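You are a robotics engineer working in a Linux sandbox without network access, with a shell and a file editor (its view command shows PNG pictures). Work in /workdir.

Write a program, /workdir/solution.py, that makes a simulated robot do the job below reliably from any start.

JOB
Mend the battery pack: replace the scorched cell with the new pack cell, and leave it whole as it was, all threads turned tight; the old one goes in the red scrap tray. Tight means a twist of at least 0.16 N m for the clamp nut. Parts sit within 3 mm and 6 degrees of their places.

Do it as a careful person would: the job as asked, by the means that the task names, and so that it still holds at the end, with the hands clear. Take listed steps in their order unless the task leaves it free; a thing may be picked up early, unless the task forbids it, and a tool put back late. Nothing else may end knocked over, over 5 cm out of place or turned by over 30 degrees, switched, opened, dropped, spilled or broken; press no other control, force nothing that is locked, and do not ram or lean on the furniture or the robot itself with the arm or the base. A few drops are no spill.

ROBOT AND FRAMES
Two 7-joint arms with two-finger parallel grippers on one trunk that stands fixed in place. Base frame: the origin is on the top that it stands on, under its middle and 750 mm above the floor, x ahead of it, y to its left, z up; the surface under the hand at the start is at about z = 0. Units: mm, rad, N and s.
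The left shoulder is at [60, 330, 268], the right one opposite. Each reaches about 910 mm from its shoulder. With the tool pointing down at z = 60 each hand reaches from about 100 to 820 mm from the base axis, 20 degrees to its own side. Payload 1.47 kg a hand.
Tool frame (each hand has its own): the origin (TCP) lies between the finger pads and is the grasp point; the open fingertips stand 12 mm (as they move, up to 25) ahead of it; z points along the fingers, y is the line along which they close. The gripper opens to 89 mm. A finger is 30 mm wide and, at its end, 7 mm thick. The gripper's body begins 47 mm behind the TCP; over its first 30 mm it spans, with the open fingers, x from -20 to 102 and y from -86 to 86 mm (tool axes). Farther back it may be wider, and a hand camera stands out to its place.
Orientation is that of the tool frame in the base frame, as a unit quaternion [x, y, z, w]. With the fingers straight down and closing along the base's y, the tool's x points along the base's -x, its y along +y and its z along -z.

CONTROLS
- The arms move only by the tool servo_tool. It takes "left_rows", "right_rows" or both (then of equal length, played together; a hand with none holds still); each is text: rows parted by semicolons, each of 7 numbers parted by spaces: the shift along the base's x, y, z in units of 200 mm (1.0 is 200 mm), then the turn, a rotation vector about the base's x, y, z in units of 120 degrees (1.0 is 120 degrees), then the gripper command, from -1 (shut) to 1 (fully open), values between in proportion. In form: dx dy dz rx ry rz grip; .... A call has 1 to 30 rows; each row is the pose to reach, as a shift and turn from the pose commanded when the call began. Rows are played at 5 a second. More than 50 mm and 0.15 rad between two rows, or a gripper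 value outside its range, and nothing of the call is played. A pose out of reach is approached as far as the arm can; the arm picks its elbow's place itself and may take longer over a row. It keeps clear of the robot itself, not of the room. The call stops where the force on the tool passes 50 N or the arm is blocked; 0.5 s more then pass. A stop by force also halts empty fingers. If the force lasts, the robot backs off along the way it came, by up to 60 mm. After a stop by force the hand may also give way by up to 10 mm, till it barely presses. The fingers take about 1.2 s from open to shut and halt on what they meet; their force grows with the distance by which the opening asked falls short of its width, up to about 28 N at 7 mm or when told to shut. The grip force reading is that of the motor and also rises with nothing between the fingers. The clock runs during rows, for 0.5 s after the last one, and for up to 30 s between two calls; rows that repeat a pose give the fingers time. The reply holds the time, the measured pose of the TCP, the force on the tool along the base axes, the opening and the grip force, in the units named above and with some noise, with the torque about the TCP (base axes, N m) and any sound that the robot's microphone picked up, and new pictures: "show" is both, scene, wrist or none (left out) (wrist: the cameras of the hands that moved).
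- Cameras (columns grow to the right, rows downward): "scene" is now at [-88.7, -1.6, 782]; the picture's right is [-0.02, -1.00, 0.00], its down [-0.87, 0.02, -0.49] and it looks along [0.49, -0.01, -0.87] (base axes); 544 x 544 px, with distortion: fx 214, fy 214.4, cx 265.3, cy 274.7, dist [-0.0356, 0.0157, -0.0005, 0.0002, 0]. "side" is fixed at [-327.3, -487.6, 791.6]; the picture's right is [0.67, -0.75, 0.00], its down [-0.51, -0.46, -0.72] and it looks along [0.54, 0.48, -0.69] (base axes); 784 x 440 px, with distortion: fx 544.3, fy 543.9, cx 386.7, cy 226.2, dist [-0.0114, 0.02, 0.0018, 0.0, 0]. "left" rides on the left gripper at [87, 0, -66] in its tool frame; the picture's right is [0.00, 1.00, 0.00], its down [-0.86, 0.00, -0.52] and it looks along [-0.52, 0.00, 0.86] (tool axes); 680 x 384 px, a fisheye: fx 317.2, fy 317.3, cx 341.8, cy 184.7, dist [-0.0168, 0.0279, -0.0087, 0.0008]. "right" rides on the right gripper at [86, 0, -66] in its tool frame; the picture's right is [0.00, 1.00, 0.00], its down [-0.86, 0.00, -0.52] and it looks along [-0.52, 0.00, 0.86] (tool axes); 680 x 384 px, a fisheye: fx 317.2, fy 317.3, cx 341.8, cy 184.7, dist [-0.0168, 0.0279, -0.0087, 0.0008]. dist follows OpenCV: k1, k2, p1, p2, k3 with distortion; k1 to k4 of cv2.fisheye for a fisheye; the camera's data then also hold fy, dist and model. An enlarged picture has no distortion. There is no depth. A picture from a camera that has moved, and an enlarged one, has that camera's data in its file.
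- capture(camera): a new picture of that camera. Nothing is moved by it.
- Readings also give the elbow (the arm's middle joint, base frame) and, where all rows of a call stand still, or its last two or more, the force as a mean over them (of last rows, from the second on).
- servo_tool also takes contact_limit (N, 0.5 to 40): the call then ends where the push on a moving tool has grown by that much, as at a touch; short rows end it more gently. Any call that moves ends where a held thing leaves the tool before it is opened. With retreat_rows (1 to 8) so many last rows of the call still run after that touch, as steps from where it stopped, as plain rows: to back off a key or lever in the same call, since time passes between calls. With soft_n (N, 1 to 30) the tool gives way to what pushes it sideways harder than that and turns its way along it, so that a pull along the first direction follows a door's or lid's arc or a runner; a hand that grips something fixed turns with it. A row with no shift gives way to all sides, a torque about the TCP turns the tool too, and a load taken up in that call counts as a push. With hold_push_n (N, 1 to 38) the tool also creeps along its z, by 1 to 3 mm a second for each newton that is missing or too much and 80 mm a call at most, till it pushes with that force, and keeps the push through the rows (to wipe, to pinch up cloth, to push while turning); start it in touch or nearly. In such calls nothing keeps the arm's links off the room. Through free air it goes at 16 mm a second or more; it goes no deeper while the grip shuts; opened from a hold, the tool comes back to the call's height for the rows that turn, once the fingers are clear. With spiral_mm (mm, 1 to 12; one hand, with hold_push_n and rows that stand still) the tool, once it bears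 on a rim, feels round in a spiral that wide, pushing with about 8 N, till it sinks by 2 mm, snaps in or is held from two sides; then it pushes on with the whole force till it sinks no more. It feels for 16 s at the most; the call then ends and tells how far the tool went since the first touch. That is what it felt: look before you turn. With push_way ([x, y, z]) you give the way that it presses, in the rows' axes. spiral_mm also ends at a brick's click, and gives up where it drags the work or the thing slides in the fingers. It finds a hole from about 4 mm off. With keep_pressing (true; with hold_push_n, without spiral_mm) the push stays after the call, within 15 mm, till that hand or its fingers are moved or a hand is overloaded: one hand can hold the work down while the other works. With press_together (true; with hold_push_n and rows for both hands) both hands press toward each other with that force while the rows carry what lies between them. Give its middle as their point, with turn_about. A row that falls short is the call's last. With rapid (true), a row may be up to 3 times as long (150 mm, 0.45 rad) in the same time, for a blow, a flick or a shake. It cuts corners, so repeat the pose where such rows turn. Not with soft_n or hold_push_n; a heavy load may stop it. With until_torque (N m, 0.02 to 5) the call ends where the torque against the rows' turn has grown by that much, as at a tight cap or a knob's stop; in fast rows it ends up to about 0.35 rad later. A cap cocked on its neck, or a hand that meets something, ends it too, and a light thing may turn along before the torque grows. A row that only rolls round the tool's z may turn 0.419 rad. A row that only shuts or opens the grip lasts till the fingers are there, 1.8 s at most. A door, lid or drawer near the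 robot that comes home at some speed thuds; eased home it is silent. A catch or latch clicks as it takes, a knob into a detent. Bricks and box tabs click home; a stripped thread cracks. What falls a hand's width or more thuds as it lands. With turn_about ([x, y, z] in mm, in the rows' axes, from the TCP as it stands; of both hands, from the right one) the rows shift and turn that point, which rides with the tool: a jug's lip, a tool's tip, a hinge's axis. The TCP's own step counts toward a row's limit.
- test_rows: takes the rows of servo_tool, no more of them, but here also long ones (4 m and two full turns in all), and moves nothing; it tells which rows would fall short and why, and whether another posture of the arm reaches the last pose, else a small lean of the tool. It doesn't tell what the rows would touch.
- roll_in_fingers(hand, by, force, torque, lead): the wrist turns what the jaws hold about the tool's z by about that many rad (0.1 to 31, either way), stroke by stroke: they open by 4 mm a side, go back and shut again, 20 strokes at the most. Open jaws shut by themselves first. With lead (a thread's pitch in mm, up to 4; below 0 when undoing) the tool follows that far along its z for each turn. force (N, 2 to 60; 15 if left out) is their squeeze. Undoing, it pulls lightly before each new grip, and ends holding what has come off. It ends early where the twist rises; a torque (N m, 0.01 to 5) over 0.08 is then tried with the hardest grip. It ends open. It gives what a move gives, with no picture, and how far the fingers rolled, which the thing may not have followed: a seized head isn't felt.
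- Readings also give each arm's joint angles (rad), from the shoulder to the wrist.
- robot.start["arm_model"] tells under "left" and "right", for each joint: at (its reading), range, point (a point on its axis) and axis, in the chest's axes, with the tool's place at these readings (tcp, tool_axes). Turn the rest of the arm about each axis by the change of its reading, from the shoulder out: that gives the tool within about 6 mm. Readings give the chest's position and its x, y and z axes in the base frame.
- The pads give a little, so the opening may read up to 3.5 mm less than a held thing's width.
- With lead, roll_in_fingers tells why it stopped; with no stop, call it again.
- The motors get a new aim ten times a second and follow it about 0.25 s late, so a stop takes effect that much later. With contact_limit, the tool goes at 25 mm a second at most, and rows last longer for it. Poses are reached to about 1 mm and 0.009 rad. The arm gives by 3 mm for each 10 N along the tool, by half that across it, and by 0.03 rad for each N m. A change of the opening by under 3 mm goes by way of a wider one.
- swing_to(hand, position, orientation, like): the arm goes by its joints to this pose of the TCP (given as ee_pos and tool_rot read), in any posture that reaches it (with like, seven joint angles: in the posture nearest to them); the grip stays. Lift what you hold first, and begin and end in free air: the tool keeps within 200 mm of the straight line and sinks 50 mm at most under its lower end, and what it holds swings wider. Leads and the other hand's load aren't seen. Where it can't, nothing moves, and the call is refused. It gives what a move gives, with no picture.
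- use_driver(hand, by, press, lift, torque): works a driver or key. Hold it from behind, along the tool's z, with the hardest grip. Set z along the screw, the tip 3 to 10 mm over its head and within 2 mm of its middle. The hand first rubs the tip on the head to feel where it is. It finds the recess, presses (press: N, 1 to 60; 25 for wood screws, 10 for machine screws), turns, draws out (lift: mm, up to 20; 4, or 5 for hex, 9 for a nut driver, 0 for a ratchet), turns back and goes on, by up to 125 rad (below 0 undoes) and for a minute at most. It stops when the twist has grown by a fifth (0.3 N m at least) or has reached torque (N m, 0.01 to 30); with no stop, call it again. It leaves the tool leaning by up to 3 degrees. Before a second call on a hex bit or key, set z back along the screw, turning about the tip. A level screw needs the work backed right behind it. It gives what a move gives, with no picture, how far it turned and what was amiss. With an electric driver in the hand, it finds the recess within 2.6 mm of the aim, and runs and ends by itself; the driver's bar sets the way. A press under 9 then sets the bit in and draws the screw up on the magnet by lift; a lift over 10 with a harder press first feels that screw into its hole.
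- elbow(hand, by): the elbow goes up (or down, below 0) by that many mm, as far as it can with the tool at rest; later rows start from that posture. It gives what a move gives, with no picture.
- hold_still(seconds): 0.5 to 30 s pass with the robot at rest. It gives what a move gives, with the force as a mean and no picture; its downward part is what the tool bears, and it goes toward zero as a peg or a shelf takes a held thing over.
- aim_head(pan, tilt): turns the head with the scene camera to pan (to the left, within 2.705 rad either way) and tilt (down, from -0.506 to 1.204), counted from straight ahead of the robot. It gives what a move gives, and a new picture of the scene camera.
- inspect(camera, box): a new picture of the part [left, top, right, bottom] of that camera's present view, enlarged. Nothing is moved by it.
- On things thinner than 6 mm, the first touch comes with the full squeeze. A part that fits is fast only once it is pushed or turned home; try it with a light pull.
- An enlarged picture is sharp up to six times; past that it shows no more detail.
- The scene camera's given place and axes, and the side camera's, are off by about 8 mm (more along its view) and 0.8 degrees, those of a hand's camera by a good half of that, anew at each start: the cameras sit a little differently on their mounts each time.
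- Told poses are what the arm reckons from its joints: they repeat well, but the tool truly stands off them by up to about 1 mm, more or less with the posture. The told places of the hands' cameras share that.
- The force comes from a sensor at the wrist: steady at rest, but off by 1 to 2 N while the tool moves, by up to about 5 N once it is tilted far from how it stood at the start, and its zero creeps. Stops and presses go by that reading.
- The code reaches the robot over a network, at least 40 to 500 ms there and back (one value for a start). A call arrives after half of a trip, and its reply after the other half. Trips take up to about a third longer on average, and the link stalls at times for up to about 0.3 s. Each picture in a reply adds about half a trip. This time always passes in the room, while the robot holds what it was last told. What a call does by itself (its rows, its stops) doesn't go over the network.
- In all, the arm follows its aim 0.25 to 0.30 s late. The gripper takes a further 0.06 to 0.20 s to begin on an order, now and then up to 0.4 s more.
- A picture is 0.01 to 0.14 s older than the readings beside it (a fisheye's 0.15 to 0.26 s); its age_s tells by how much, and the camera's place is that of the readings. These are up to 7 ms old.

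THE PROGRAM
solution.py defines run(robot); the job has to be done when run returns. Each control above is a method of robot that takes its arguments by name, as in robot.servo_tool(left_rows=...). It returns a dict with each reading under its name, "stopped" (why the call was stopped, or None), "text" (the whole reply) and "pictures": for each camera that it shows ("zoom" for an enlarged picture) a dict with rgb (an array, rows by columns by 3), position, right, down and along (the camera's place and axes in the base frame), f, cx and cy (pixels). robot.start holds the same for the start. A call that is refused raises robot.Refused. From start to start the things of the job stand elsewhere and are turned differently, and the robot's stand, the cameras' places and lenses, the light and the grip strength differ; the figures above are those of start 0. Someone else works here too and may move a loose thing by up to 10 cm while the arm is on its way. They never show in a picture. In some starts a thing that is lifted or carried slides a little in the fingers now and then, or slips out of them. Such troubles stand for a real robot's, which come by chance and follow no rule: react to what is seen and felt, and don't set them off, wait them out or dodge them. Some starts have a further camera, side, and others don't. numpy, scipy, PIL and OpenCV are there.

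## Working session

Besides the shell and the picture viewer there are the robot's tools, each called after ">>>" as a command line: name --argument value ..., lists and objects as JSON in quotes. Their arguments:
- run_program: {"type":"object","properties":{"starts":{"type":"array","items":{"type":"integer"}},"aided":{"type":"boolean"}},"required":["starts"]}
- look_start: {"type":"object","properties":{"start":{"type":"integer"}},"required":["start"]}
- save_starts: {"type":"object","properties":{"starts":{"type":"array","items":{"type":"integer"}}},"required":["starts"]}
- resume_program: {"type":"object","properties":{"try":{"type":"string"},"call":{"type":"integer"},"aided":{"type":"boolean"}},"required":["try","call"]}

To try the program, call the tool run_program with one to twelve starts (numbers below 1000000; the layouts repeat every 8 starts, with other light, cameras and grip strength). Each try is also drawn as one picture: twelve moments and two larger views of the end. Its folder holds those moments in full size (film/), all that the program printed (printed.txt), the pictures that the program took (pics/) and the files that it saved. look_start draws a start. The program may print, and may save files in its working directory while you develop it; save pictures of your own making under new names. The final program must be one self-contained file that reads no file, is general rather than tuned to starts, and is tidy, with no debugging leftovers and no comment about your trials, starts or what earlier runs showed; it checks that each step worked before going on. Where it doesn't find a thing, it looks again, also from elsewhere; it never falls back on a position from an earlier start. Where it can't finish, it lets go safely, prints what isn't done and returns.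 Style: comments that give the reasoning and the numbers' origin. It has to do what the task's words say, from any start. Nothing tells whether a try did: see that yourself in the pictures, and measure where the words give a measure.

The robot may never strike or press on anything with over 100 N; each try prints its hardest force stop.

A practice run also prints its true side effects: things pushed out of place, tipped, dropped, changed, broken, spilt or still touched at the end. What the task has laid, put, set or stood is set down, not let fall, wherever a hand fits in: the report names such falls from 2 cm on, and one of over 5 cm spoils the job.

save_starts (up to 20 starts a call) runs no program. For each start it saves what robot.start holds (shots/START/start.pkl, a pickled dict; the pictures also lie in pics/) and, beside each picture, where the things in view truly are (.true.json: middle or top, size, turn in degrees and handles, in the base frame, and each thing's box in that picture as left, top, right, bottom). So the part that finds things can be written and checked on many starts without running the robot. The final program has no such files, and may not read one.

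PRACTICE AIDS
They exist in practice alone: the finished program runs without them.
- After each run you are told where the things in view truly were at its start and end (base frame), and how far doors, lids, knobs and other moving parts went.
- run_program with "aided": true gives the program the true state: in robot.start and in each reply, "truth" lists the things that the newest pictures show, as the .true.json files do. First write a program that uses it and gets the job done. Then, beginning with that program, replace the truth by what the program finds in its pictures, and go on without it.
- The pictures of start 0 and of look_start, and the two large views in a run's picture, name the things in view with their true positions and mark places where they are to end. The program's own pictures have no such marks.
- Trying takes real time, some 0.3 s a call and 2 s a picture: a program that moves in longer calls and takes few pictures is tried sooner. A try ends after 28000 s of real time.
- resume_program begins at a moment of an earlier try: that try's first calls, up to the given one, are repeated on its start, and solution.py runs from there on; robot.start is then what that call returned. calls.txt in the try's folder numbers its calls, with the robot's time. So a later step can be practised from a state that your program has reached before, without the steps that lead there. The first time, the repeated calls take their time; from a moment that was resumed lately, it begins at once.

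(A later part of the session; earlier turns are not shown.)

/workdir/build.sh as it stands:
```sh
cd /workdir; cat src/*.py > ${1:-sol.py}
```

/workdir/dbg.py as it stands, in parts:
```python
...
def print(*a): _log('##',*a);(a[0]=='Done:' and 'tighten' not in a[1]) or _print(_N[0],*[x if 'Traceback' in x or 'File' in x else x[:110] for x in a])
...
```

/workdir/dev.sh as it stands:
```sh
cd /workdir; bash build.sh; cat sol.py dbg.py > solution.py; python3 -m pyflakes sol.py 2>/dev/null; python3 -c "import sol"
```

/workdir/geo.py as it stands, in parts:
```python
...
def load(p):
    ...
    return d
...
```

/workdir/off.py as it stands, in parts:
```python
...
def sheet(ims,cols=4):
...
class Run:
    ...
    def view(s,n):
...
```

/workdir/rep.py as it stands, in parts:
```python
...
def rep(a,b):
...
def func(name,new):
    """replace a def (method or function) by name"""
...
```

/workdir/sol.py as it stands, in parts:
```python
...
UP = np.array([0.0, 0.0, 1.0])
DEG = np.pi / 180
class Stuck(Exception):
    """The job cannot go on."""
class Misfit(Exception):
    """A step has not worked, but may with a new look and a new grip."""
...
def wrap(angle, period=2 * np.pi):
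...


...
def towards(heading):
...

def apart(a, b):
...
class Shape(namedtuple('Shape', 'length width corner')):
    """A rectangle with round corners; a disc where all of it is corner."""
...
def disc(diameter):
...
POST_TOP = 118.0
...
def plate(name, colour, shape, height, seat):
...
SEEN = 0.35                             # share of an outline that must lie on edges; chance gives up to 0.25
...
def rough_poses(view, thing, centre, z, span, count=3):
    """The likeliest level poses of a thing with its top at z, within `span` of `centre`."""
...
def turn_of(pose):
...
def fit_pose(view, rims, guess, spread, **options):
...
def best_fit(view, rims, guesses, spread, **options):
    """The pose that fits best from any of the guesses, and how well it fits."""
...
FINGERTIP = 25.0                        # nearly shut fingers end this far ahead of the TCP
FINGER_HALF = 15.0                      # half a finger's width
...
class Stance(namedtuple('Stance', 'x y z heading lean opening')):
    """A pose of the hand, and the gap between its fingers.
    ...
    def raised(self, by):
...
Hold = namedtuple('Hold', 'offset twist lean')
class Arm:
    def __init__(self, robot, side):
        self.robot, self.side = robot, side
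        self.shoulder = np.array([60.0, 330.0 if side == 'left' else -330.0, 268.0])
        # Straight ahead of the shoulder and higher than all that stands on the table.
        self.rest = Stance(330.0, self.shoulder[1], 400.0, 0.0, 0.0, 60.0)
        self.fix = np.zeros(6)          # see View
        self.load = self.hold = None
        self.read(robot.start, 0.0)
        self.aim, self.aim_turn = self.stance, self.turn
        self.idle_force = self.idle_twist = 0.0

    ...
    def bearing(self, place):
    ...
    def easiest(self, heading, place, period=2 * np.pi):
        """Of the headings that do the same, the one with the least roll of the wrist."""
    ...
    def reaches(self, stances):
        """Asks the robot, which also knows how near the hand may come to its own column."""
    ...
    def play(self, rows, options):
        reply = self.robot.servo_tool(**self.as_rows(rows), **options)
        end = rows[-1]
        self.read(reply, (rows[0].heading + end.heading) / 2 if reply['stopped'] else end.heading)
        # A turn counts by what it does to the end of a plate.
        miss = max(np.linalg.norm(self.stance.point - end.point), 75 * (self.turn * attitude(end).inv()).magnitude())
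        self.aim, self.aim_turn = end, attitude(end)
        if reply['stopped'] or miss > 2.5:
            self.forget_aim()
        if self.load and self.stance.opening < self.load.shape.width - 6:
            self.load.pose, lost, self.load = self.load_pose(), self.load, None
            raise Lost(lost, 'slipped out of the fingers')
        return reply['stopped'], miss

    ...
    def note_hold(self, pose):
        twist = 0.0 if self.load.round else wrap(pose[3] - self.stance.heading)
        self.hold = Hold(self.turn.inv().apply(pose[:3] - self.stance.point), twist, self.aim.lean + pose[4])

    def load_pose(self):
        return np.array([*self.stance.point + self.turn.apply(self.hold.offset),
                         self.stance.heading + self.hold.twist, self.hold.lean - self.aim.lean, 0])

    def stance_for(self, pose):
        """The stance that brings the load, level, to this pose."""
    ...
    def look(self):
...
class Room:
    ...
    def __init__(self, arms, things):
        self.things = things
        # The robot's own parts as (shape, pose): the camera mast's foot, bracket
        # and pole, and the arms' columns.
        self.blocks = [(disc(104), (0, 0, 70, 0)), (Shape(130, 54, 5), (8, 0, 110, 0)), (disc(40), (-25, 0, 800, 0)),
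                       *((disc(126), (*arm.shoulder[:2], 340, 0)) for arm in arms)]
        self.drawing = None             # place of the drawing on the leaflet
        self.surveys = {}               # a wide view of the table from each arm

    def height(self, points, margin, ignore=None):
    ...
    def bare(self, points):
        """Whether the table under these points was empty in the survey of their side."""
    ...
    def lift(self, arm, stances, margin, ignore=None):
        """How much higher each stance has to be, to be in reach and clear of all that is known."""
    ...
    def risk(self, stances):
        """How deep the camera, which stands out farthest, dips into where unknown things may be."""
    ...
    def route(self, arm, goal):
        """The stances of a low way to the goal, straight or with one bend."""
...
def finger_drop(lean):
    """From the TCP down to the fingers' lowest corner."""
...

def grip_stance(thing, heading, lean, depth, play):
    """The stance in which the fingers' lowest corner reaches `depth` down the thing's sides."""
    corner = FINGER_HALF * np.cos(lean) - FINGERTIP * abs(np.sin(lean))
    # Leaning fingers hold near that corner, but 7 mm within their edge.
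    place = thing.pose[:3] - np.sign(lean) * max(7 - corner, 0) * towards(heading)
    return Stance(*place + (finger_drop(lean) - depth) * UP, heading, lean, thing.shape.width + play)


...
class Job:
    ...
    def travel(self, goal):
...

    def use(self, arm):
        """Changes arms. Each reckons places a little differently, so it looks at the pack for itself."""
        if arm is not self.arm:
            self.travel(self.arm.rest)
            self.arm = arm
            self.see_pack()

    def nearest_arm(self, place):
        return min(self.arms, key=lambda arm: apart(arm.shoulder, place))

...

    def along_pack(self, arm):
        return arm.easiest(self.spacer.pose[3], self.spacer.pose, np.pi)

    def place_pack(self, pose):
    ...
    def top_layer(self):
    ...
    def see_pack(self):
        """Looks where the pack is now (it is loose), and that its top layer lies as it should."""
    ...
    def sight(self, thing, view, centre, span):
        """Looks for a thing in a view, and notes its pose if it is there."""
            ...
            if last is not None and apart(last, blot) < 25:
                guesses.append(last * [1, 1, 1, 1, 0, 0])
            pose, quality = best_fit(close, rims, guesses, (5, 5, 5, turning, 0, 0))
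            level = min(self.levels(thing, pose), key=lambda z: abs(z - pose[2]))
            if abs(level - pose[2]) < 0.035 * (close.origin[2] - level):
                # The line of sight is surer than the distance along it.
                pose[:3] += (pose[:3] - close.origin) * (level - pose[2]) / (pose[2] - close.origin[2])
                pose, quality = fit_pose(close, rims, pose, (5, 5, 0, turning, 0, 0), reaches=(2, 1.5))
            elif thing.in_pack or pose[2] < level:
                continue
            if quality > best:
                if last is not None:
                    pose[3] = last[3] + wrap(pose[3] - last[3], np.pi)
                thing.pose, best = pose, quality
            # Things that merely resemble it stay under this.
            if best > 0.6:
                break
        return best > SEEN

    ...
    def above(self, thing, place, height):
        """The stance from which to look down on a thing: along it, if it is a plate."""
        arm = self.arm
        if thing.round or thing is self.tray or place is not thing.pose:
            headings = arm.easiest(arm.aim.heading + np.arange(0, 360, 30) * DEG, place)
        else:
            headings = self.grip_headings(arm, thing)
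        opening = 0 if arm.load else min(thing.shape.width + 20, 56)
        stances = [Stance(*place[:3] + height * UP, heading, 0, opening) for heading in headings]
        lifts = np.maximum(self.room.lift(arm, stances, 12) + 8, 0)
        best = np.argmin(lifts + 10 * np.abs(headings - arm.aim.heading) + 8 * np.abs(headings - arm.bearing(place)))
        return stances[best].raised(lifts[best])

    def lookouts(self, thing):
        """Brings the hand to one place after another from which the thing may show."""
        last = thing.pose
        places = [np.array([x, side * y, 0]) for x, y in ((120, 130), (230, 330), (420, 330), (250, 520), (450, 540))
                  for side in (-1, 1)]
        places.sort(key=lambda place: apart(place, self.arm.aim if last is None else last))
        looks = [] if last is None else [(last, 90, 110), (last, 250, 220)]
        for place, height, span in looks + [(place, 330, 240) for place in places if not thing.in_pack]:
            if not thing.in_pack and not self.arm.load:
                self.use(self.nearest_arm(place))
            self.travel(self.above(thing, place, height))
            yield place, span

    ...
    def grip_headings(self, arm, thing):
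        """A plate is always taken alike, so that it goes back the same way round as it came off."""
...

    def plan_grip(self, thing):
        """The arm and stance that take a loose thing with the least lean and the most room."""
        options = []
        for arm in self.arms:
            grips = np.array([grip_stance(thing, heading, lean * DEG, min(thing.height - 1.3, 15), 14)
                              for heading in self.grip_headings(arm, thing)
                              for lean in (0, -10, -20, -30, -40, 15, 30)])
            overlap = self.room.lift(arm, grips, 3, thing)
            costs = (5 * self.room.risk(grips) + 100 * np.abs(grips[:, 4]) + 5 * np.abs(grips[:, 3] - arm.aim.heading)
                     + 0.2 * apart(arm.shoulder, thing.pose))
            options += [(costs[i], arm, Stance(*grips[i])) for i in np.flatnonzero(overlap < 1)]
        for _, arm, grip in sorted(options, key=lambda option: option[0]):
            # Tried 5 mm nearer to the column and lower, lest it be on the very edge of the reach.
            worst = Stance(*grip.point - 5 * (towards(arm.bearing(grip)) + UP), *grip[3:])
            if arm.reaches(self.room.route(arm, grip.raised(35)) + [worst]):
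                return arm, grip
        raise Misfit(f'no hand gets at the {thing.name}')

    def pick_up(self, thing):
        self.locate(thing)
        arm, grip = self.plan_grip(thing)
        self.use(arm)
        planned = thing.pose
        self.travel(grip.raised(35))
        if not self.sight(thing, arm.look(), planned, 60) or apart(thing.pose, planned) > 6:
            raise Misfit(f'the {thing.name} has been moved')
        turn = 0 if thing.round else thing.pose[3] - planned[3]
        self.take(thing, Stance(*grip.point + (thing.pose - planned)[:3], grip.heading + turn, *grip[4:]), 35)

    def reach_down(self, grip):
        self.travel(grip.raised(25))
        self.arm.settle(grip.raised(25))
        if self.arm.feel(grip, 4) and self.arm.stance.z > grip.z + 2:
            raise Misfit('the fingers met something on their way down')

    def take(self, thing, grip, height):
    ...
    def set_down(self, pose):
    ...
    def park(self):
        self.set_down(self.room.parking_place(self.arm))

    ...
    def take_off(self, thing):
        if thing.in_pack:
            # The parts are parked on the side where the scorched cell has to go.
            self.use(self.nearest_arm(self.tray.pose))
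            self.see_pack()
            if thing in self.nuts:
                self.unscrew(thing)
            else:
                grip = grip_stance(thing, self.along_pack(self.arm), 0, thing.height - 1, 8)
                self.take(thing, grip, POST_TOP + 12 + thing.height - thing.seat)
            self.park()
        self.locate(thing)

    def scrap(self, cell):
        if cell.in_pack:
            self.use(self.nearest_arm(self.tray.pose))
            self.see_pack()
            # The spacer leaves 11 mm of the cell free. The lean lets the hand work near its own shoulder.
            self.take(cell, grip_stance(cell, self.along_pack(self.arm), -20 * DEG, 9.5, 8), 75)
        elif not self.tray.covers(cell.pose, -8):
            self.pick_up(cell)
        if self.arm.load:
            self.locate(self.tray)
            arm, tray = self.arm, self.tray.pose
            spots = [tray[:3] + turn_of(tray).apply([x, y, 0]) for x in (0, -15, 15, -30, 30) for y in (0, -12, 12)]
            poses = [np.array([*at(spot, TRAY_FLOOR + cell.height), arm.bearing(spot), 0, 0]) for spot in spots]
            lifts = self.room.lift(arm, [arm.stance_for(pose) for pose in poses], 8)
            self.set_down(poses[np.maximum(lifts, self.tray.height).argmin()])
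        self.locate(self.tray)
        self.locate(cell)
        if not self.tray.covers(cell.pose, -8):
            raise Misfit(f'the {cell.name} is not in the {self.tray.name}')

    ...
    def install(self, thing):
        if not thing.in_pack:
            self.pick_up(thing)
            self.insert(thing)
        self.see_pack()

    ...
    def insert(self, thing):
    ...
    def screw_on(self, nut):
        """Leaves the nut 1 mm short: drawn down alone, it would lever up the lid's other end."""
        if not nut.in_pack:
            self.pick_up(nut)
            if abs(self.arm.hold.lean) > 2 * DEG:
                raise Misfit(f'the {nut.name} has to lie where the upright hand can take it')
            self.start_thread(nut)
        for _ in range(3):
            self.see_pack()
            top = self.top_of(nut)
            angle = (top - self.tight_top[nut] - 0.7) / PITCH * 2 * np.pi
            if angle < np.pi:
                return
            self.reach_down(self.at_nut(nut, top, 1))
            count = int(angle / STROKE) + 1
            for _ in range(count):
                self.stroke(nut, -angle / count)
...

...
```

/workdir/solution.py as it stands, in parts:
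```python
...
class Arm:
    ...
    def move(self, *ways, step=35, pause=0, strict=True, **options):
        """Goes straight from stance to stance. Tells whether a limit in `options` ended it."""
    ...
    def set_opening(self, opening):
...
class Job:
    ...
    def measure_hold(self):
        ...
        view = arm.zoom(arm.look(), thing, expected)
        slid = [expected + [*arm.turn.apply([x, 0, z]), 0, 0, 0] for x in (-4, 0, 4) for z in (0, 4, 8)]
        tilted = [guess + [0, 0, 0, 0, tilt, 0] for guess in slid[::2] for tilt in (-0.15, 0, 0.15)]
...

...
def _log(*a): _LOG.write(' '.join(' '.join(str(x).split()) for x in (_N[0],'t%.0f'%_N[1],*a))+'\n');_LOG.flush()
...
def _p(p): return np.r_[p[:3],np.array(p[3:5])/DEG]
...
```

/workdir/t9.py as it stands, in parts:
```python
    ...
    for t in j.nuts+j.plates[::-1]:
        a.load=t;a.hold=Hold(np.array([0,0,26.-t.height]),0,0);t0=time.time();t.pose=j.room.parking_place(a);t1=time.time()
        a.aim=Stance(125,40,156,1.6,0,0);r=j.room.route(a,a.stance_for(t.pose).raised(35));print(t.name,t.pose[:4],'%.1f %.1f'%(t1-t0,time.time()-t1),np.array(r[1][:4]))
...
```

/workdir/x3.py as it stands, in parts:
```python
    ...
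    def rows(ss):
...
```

View /workdir/m.png

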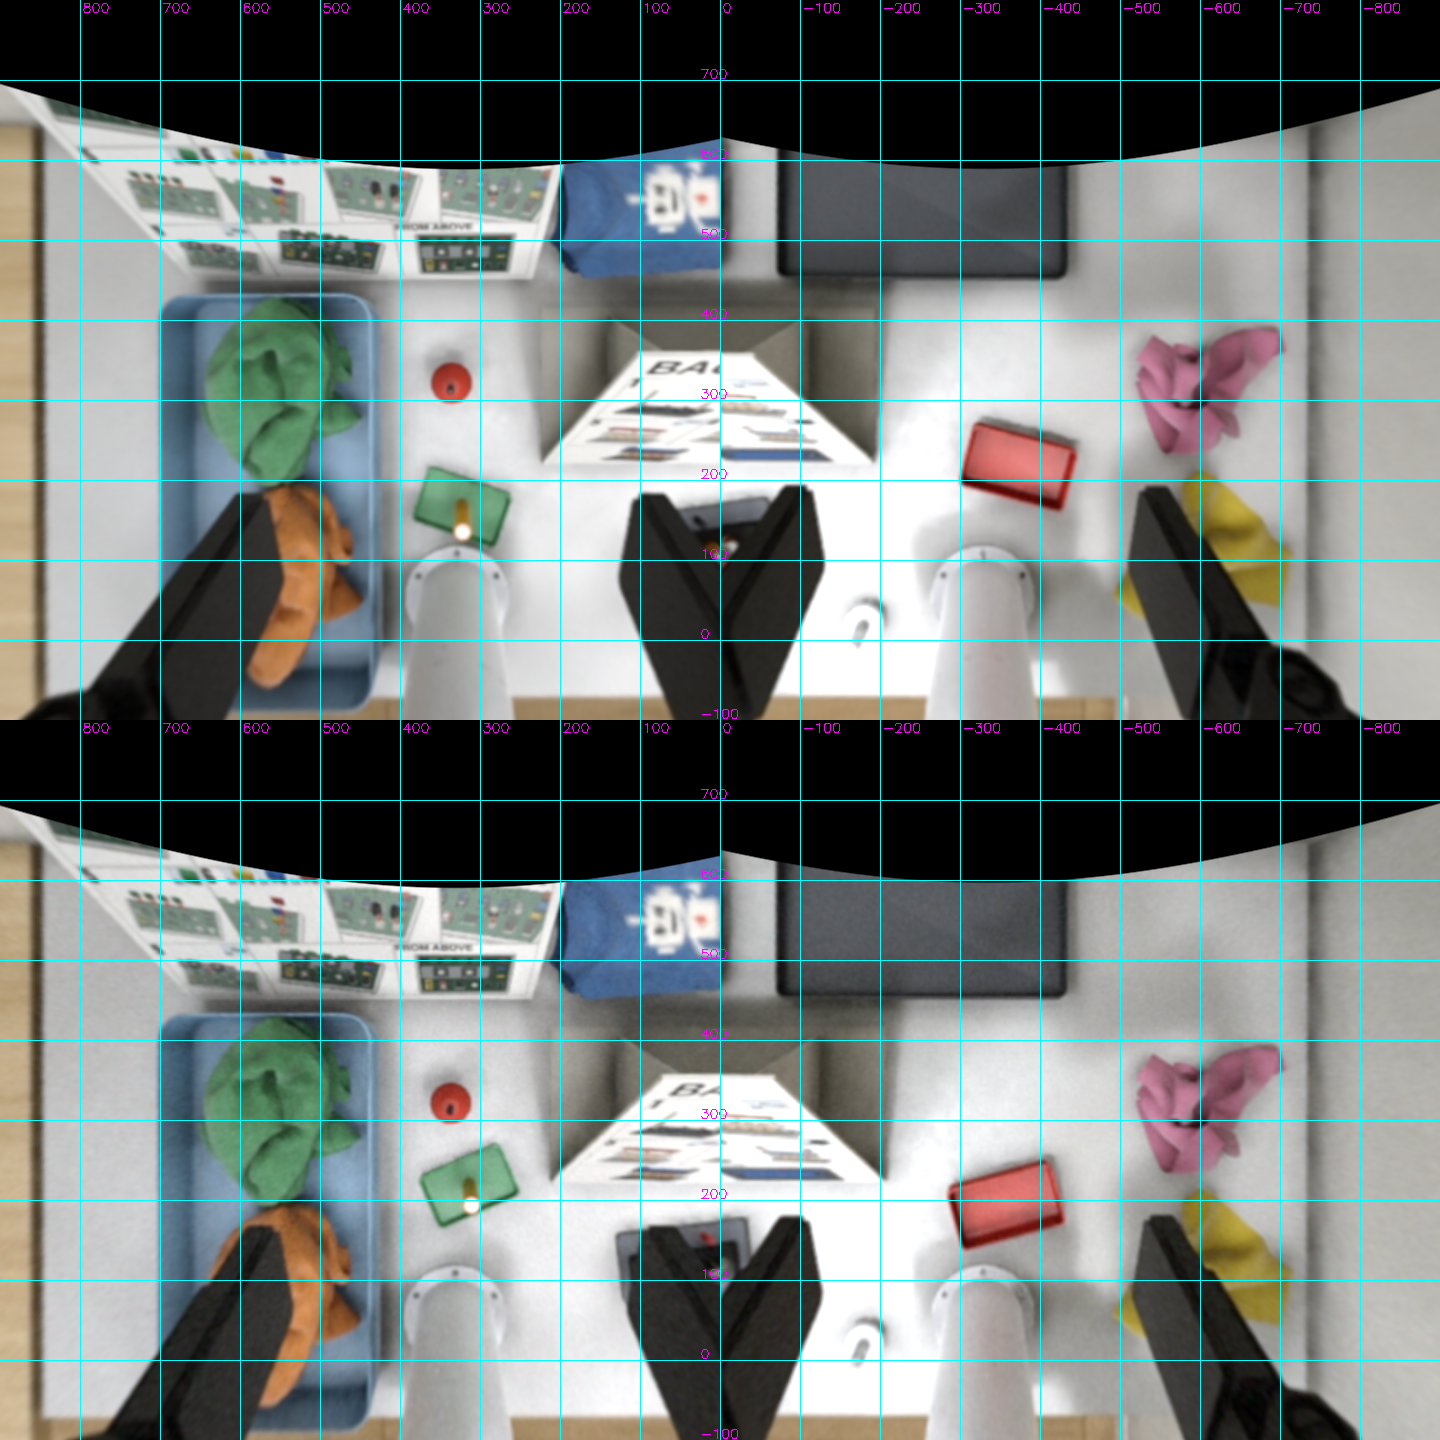

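```bash
cd /workdir && cat rep.py t9.py; cat > e.py <<'E'
from rep import *
rep("""        # The robot's own parts as (shape, pose): the camera mast's foot, bracket
        # and pole, and the arms' columns.
""","""        # What is fixed, as (shape, pose): the camera mast's foot, bracket and pole,
        # the arms' columns, and the walls 650 ahead of the robot and 740 to its right.
""")
rep("""                       *((disc(126), (*arm.shoulder[:2], 340, 0)) for arm in arms)]""",
"""                       *((disc(126), (*arm.shoulder[:2], 340, 0)) for arm in arms),
                       *((Shape(2000, 2000, 0), (x, y, 2000, 0)) for x, y in ((1650, 0), (0, -1740)))]""")
func('parking_place','''    def admits(self, arm, stance, margin):
        return not self.risk([stance]).any() and self.lift(arm, stance, margin) <= 0

    def free_places(self, arm, thing):
        """Poses on empty table, the nearest and roomiest first, where the upright hand can take the thing."""
        places = [arm.shoulder + (dx, dy, 0) for dx in range(120, 480, 12) for dy in range(-228, 229, 12)]
        places.sort(key=lambda place: apart(place, arm.shoulder))
        headings = np.sign(arm.shoulder[1]) * np.array([-90, 0, 90]) * DEG
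        for margin in (24, 15):
            u, v = np.meshgrid(np.linspace(-1, 1, 15) * (thing.shape.length / 2 + 12),
                               np.linspace(-1, 1, 7) * (thing.shape.width / 2 + margin))
            for place, heading in itertools.product(places, headings):
                ground = place + np.outer(u, towards(heading)) + np.outer(v, towards(heading + np.pi / 2))
                grip = Stance(*place[:2], max(thing.height, FINGERTIP) + 8, heading, 0, thing.shape.width + 16)
                if (self.bare(ground).all() and not self.height(ground, 5, arm.load).any()
                        and self.admits(arm, grip, margin - 12)):
                    yield np.array([*place[:2], thing.height, heading + arm.plain_twist, 0, 0])

    def parking_place(self, arm, later):
        """A pose for the load. The nearest places are left to the `later` parts, so none is carried over another."""
        count = len(self.blocks)
        for thing in later:
            self.blocks += [(thing.shape, pose) for pose in itertools.islice(self.free_places(arm, thing), 1)]
        turns = np.outer(np.arange(0, 360, 30) * DEG if arm.load.round else 0, np.eye(6)[3])
        poses = (pose + turn for pose in self.free_places(arm, arm.load) for turn in turns)
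        pose = next((pose for pose in poses if self.admits(arm, arm.stance_for(pose).raised(8), 6)), None)
        del self.blocks[count:]
        if pose is None:
            raise Stuck(f'there is no free place for the {arm.load.name}')
        return pose
''')
rep("""        self.fix = np.zeros(6)          # see View
""","""        # The pack's heading is to the left. Over it, each hand points away from its shoulder.
        self.plain_twist = np.pi if side == 'left' else 0.0
        self.fix = np.zeros(6)          # see View
""")
rep("twist, self.aim.lean + pose[4])","twist, lean)")
rep("""        self.hold = Hold(self.turn""","""        lean = self.aim.lean + pose[4] * np.cos(pose[3] - self.stance.heading)
        self.hold = Hold(self.turn""")
func('load_pose','''    def load_pose(self):
        offset, twist, lean = self.hold
        return np.array([*self.stance.point + self.turn.apply(offset),
                         self.stance.heading + twist, (lean - self.aim.lean) * np.cos(twist), 0])
''')
rep("""        self.set_down(self.room.parking_place(self.arm))""","""        later = [plate for plate in self.plates if plate.in_pack and self.old_cell.in_pack]
        self.set_down(self.room.parking_place(self.arm, later))""")
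func('along_pack','''    def along_pack(self, arm):
        return arm.easiest(self.spacer.pose[3] - arm.plain_twist, self.spacer.pose)
''')
func('use','''    def use(self, arm):
        """Changes arms. Each reckons places a little differently, so it glances at the pack for itself."""
        if arm is not self.arm:
            self.travel(self.arm.rest)
            self.arm, layer = arm, self.top_layer()
            self.travel(self.above(layer, layer.pose, 90))
            if self.sight(layer, arm.look(), layer.pose, 110):
                self.place_pack(layer.pose)
''')
rep("""            if not thing.in_pack and not self.arm.load:
""","""            if not self.arm.load and apart(place, self.arm.shoulder) > 480:
""")
rep("""            headings = self.grip_headings(arm, thing)
""","""            headings = arm.easiest(place[3] + np.array([0, np.pi]), place)
""")
rep("""        best = np.argmin(lifts + 10 * np.abs(headings - arm.aim.heading) + 8 * np.abs(headings - arm.bearing(place)))
""","""        wanted = arm.aim.heading if len(headings) > 2 else arm.easiest(place[3] - arm.plain_twist, place)
        best = np.argmin(lifts + 10 * np.abs(headings - wanted) + 8 * np.abs(headings - arm.bearing(place)))
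""")
func('grip_headings','')
func('grip_stance','''def grip_stance(thing, heading, lean, depth, play, shift=0):
    """The stance in which the fingers' lowest corner reaches `depth` down the thing's sides, `shift` along it."""
    corner = FINGER_HALF * np.cos(lean) - FINGERTIP * abs(np.sin(lean))
    # Leaning fingers hold near that corner, but 7 mm within their edge.
    place = thing.pose[:3] + turn_of(thing.pose).apply([shift, 0, 0])
    place -= np.sign(lean) * max(7 - corner, 0) * towards(heading)
    return Stance(*place + (finger_drop(lean) - depth) * UP, heading, lean, thing.shape.width + play)


def grips_on(thing, arm, play):
    """All the ways to take a loose thing, as (how awkward it is, stance)."""
    turns, shifts = (range(0, 360, 15), [0]) if thing.round else ((0, 180), range(-54, 55, 18))
    for turn, shift, lean in itertools.product(turns, shifts, (0, -10, -20, -30, -40, 15, 30)):
        heading = arm.easiest(thing.pose[3] - arm.plain_twist + turn * DEG, thing.pose)
        awkward = 1.7 * abs(lean) + abs(shift) + (5 * abs(heading - arm.aim.heading) if thing.round else turn / 3)
        yield awkward, grip_stance(thing, heading, lean * DEG, min(thing.height - 1.3, 15), play, shift)
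''')
func('plan_grip','''    def plan_grip(self, thing):
        """The arm and stance that take a loose thing most plainly and with the most room."""
        options = []
        for arm, play in itertools.product(self.arms, (14, 7)):
            costs, grips = zip(*grips_on(thing, arm, play))
            costs = np.array(costs) + 5 * self.room.risk(grips) - 2 * play + 150 * (arm is not self.arm)
            options += [(costs[i], arm, grips[i]) for i in np.flatnonzero(self.room.lift(arm, grips, 3, thing) < 1)]
        for _, arm, grip in sorted(options, key=lambda option: option[0]):
            # Tried 5 mm nearer to the column and lower, lest it be on the very edge of the reach.
            worst = Stance(*grip.point - 5 * (towards(arm.bearing(grip)) + UP), *grip[3:])
            if arm.reaches(self.room.route(arm, grip.raised(35)) + [worst]):
                return arm, grip
        raise Misfit(f'no hand gets at the {thing.name}')
''')
rep("""    def reach_down(self, grip):""","""    def fetch(self, thing):
        \"\"\"Takes a loose thing so that it can be fitted. From an awkward place, it is first moved to a better one.\"\"\"
        for _ in range(3):
            self.pick_up(thing)
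            offset, twist, lean = self.arm.hold
            # A nut turns about the tool's axis. A plate goes back the same way round as it came off.
            if (abs(offset[0]) < 12 and abs(lean) < (2 if thing in self.nuts else 32 if thing.round else 12) * DEG
                    and (thing.round or np.cos(twist - self.arm.plain_twist) > 0)):
                return
            self.park()
            self.see_pack()
        raise Misfit(f'the {thing.name} cannot be taken as it has to be')

    def reach_down(self, grip):""")
rep("""            self.pick_up(nut)
            if abs(self.arm.hold.lean) > 2 * DEG:
                raise Misfit(f'the {nut.name} has to lie where the upright hand can take it')
""","""            self.fetch(nut)
""")
rep("""            self.pick_up(thing)
            self.insert(thing)""","""            self.fetch(thing)
            self.insert(thing)""")
rep("""            self.pick_up(cell)
""","""            self.fetch(cell)
""")
rep("""                self.take(thing, grip, POST_TOP + 12 + thing.height - thing.seat)
            self.park()
""","""                self.take(thing, grip, POST_TOP + 12 + thing.height - thing.seat)
        else:
            self.pick_up(thing)
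        self.park()
""")
rep("""            elif thing.in_pack or pose[2] < level:
                continue
""","""            elif thing.in_pack or pose[2] < level:
                quality = 0
            if thing in self.plates and not thing.in_pack and quality < 0.7:
                # A plate that has fallen may lie askew on something.
                guesses = [blot + [*(close.origin - blot[:3]) * nearer, 0, pitch, 0]
                           for nearer in (0.03, 0.08) for pitch in (-0.2, 0, 0.2)]
                askew, better = best_fit(close, rims, guesses, (8, 8, 10, turning, 0.2, 0.2))
                if 0.8 * better > max(quality, SEEN) and askew[2] > thing.height:
                    pose, quality = askew, better
""")
rep("""                if last is not None:
                    pose[3] = last[3] + wrap(pose[3] - last[3], np.pi)
""","""                if last is not None and np.cos(pose[3] - last[3]) < 0:
                    pose[3:] = pose[3] + np.pi, -pose[4], -pose[5]
""")
rep("turn = 0 if thing.round else thing.pose[3] - planned[3]","turn = 0 if thing.round else wrap(thing.pose[3] - planned[3])")
E
python3 e.py; bash dev.sh
```

```text
import glob
def rep(a,b):
    hits=[f for f in glob.glob('/workdir/src/*.py') if a in open(f).read()]
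    assert len(hits)==1,(hits,a)
    s=open(hits[0]).read();assert s.count(a)==1,(s.count(a),a)
    open(hits[0],'w').write(s.replace(a,b))
def func(name,new):
    """replace a def (method or function) by name"""
    import re
    for f in glob.glob('/workdir/src/*.py'):
        s=open(f).read();m=re.search(r'^( *)def %s\(.*\n(?:\1 +.*\n|\n(?=\1 +\S))*'%name,s,re.M)
        if m: open(f,'w').write(s[:m.start()]+(new.strip('\n')+'\n' if new else '')+s[m.end()+(not new):]);return
    assert 0,name
from off import *
import pickle,re
class R: start=pickle.load(open('shots/0/start.pkl','rb'))
ims=[]
for d,tr in (('runs/018_start24',(200,-357,26,-75*DEG)),('runs/018_start27',(204,-347,26,-64*DEG))):
    log=open(d+'/log.txt').read();fx=[np.array(eval(x)) for x in re.findall(r'FIX (.*)',log)]
    j=Job(R);j.room.drawing=np.array([float(x) for x in re.findall(r'LEAFLET \[(.*)\]',log)[-1].split()])-[70.5,100]
    for k,side in enumerate(('left','right')): j.room.surveys[side]=View(geo.load(sorted(glob.glob(d+f'/pics/*_{side}.png'))[6]),fx[k])
    j.place_pack([125,40,107,1.57]);j.tray.pose=np.array([*tr,0,0]);a=j.arms[1]
    for t in j.nuts+j.plates[::-1]:
        a.load=t;a.hold=Hold(np.array([0,0,26.-t.height]),0,0);t0=time.time();t.pose=j.room.parking_place(a);t1=time.time()
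        a.aim=Stance(125,40,156,1.6,0,0);r=j.room.route(a,a.stance_for(t.pose).raised(35));print(t.name,t.pose[:4],'%.1f %.1f'%(t1-t0,time.time()-t1),np.array(r[1][:4]))
    for side in ('left','right'):
        v=j.room.surveys[side];m,P=v.from_above('table',(330,330 if side=='left' else -400),0,340,1.0);im=(np.clip(v.read(v.rgb,v.project(P)),0,1.2)*200).astype(np.uint8)
        e=cv2.Canny((m>0.5).astype(np.uint8)*255,1,1)>0;im[e]=(255,255,0);h=j.room.height(P,0)>0;im[cv2.Canny(h.astype(np.uint8)*255,1,1)>0]=(255,0,255);ims.append(im[::-1,::-1])
sheet(ims,2)
```

```bash
cd /workdir && cat > t9.py <<'E'
from off import *
import pickle,re
class R: start=pickle.load(open('shots/0/start.pkl','rb'))
def vec(s): return np.array(s.split(']')[0].split(),float)
def job(d,upto=60):
    r=Run(d);log='\n'.join(r.log);j=Job(R);j.room.drawing=np.array([float(x) for x in re.findall(r'LEAFLET \[(.*)\]',log)[-1].split()])-[70.5,100]
    for side,l in zip(('left','right'),[l for l in r.log if l.endswith('survey/look capture')]): j.room.surveys[side]=r.view(int(l.split()[0]))
    p=vec([l for l in r.log if 'MOUNT' in l][-1].split('[')[1]);j.place_pack([*p[:3],p[3]*DEG,0,0])
    for l in r.log:
        if ' SIGHT ' in l and '[' in l and int(l.split()[0])<=upto:
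            t=[t for t in j.room.things if t.name==l.split('SIGHT ')[1].split(' [')[0]][0];p=vec(l.split('[')[1]);t.pose=np.array([*p[:3],p[3]*DEG,p[4]*DEG,0]);t.in_pack=t.in_pack and p[2]==t.seat
    for a in j.arms: a.aim=a.rest;a.reaches=lambda s:True
    return r,j
if __name__=='__main__':
  for s in range(48,56):
    r,j=job(f'runs/029_start{s}');a=j.arm=j.arms[1];out=[];t0=time.time()
    for t in j.nuts+j.plates[::-1]:
        a.load=t;t.in_pack=False;a.hold=Hold(np.array([0,0,26.-t.height]),0,0);t.pose=j.room.parking_place(a,[p for p in j.plates if p.in_pack]);out.append('%s %d,%d,%d'%(t.name[-3:],*t.pose[:2],t.pose[3]/DEG))
    a.load=None;a=j.arms[0];a.load=j.new_cell
    for lean in (0,55):
        a.hold=Hold(np.array([0,0,10.]),0,lean*DEG)
        try: p=j.room.parking_place(a,[]);out.append('cell %d,%d,%d'%(*p[:2],p[3]/DEG))
        except Stuck: out.append('none')
    print(s,' | '.join(out),'%.0fs'%(time.time()-t0))
  r,j=job('runs/029_start52',335);b=j.plates[2];j.arm=a=j.arms[1];b.pose=np.array([338,-389,8,-1.08,0,0])
  for w,z in ((340,341),(344,345),(348,349)):
    a.zoom=lambda *k:r.view(z);print(j.sight(b,r.view(w),b.pose,110),b.pose[:3],b.pose[3:]/DEG)
  g=j.plan_grip(b)[1];print(g.point,np.array(g[3:5])/DEG,g[5])
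E
python3 t9.py
```

```text
48 nut 228,-510,90 | nut 288,-474,90 | lid 504,-534,-90 | ard 432,-534,-90 | pad 360,-330,90 | bar 300,-366,90 | cell 288,390,90 | cell 288,390,90 6s
49 nut 228,-510,90 | nut 288,-474,90 | lid 504,-534,-90 | ard 432,-534,-90 | pad 360,-330,90 | bar 300,-366,90 | cell 288,390,90 | cell 288,390,90 7s
50 nut 228,-510,90 | nut 288,-486,90 | lid 504,-534,-90 | ard 432,-534,-90 | pad 360,-330,90 | bar 300,-378,90 | cell 288,390,90 | cell 288,390,90 6s
51 nut 228,-510,90 | nut 504,-474,-90 | lid 432,-558,-90 | ard 312,-450,0 | pad 372,-330,-90 | bar 312,-330,-90 | cell 288,270,360 | cell 288,270,270 6s
52 nut 228,-510,90 | nut 288,-474,90 | lid 504,-534,-90 | ard 432,-534,-90 | pad 360,-330,90 | bar 300,-366,90 | cell 288,390,90 | cell 288,390,90 8s
53 nut 228,-510,90 | nut 504,-474,-90 | lid 432,-534,-90 | ard 396,-330,-90 | pad 336,-330,90 | bar 276,-450,0 | cell 288,390,90 | cell 288,390,90 5s
54 nut 228,-510,90 | nut 288,-474,90 | lid 504,-534,-90 | ard 432,-534,-90 | pad 360,-330,90 | bar 300,-366,90 | cell 300,390,90 | cell 300,390,90 8s
55 nut 240,-498,90 | nut 300,-474,90 | lid 504,-534,-90 | ard 432,-534,-90 | pad 372,-330,90 | bar 312,-366,90 | cell 288,390,90 | cell 288,390,90 7s
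True [ 338.2  -390.31    8.  ] [297.51  -0.    -0.  ]
True [ 338.66 -389.17    8.  ] [297.71  -0.    -0.  ]
True [ 338.74 -389.31    8.  ] [297.79  -0.    -0.  ]
[ 363.92 -437.08   29.33] [-62.21  15.  ] 48
```

```bash
cd /workdir && cat > t15.py <<'E'
from t9 import *
r,j=job('runs/029_start52',335);b=j.plates[2];ims=[]
for z in (341,345,349):
    v=r.view(z);blot=rough_poses(r.view(z-1),b,(338,-389),8,110)[0];print(blot)
    for nearer in (0.03,0.08):
        for pitch in (-0.2,0,0.2):
            p,q=fit_pose(v,b.rims,blot+[*(v.origin-blot[:3])*nearer,0,pitch,0],(8,8,10,0.1,0.2,0.2));print('  ',p[:3],p[3:]/DEG,'%.2f'%q)
    ims.append(cv2.resize(np.array(Image.open(r.file[z]).convert('RGB')),(500,500)))
sheet(ims,3)
E
python3 t15.py
```

```text
[ 336.   -387.      8.      2.02    0.      0.  ]
   [ 336.56 -386.04   13.08] [117.    -7.25  -2.9 ] 0.27
   [ 336.72 -386.18   13.77] [117.47  -2.34  -2.06] 0.27
   [ 339.04 -390.5    13.38] [117.89   1.22   4.72] 0.56
   [ 337.06 -384.96   24.  ] [117.13  -6.66 -12.28] 0.25
   [ 337.27 -385.28   24.13] [117.66  -1.31 -11.54] 0.26
   [ 339.89 -391.34   19.  ] [117.33  -3.15  -8.67] 0.56
[ 342.   -397.      8.      2.09    0.      0.  ]
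   [ 344.15 -398.19   14.45] [116.89  -7.3    0.15] 0.28
   [ 339.23 -390.1     9.58] [117.7    2.78  -3.09] 0.59
   [ 343.91 -398.71   11.33] [117.9    4.38  -0.08] 0.23
   [ 344.63 -398.54   17.27] [116.38 -11.79   0.71] 0.26
   [ 345.8  -401.73   13.05] [117.26  -3.98  -0.77] 0.20
   [ 345.73 -402.75    9.41] [118.14   6.02  -0.96] 0.25
[ 340.   -393.      8.      2.09    0.      0.  ]
   [ 339.26 -389.65   11.35] [117.55  -0.99  -2.19] 0.57
   [ 339.17 -390.17    8.23] [118.07   4.01  -0.33] 0.60
   [ 339.21 -390.23    8.35] [118.13   4.19  -0.17] 0.59
   [ 340.06 -390.1    18.7 ] [116.8   -7.71  -8.77] 0.61
   [ 344.04 -398.24   13.87] [117.28  -2.74  -0.5 ] 0.30
   [ 339.3  -390.26    9.18] [118.06   3.72  -0.58] 0.60
```

View /workdir/m.png

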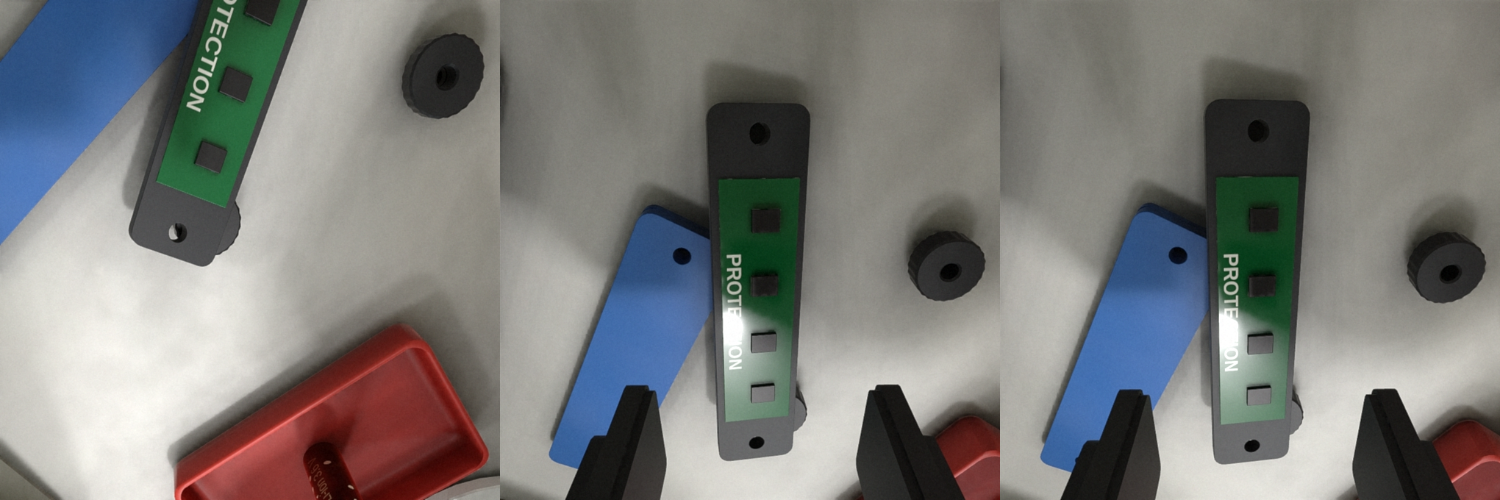

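```bash
cd /workdir && cat > e.py <<'E'
from rep import *
rep("for x in (-4, 0, 4) for z in (0, 4, 8)]","for x in (-4, 0, 4) for z in range(-8, 9, 4)]")
E
python3 e.py; cat > inj.py <<'E'

# ---- fault injection (practice only)
import os as _os
_PLAN=[]
_travel=Job.travel
def _travel2(s,goal):
    a=s.arm
    if a.load and _PLAN and a.load.name==_PLAN[0][0] and apart(a.aim,goal)>60:
        if _PLAN[0][1]>0: _PLAN[0][1]-=1
        else:
            f=_PLAN.pop(0)[2];way=s.room.route(a,goal);P=np.array(way)
            k=int(f);end=Stance(*(P[k]+(f-k)*(P[min(k+1,3)]-P[k])));_log('## INJECT',a.load.name,_p(end))
            play=a.play
            def p2(rows,o):
                if np.allclose(rows[-1][:5],end[:5]): rows=rows[:-3]+[r._replace(opening=a.load.shape.width+5) for r in rows[-3:]]+[rows[-1]._replace(opening=a.load.shape.width+5)]*3
                return play(rows,o)
            a.play=p2
            try: a.move(*way[:k+1],end)
            finally: del a.play
            a.set_opening(0)
    return _travel(s,goal)
Job.travel=_travel2
_run2=run
def run(robot):
    key=tuple(np.round(robot.start['left_ee_pos']).astype(int).tolist());_log('KEY',key,_os.getcwd())
    t=[t for t in robot.start['truth'] if t['name']=='red scrap tray'][0]['top']
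    lay=int(np.argmin([apart(t,p) for p in ((200,-357),(189,-347),(210,-329),(204,-347),(183,-311),(225,-331),(200,-299),(223,-371))]))
    _PLAN.extend(map(list,PLANS[lay]));_run2(robot)
E
cat > plans.py <<'E'
PLANS={0:[('left nut',0,3),('right nut',0,1.7),('lid',0,1.5),('protection board',0,1.3),('pressure pad',0,0.3),('scorched cell',0,3)],
1:[('left nut',0,1.5),('right nut',0,1.8),('new cell',0,0.3)],
2:[('right nut',0,0.3),('scorched cell',0,1.2)],
3:[('lid',0,0.8),('protection board',0,1.6),('bus bar',0,1.4),('new cell',0,1.0)],
4:[('left nut',0,3),('right nut',0,3),('new cell',0,3)],
5:[('new cell',0,0.1)]}
E
bash dev.sh; cat inj.py plans.py >> solution.py
```

```text
(no output)
```

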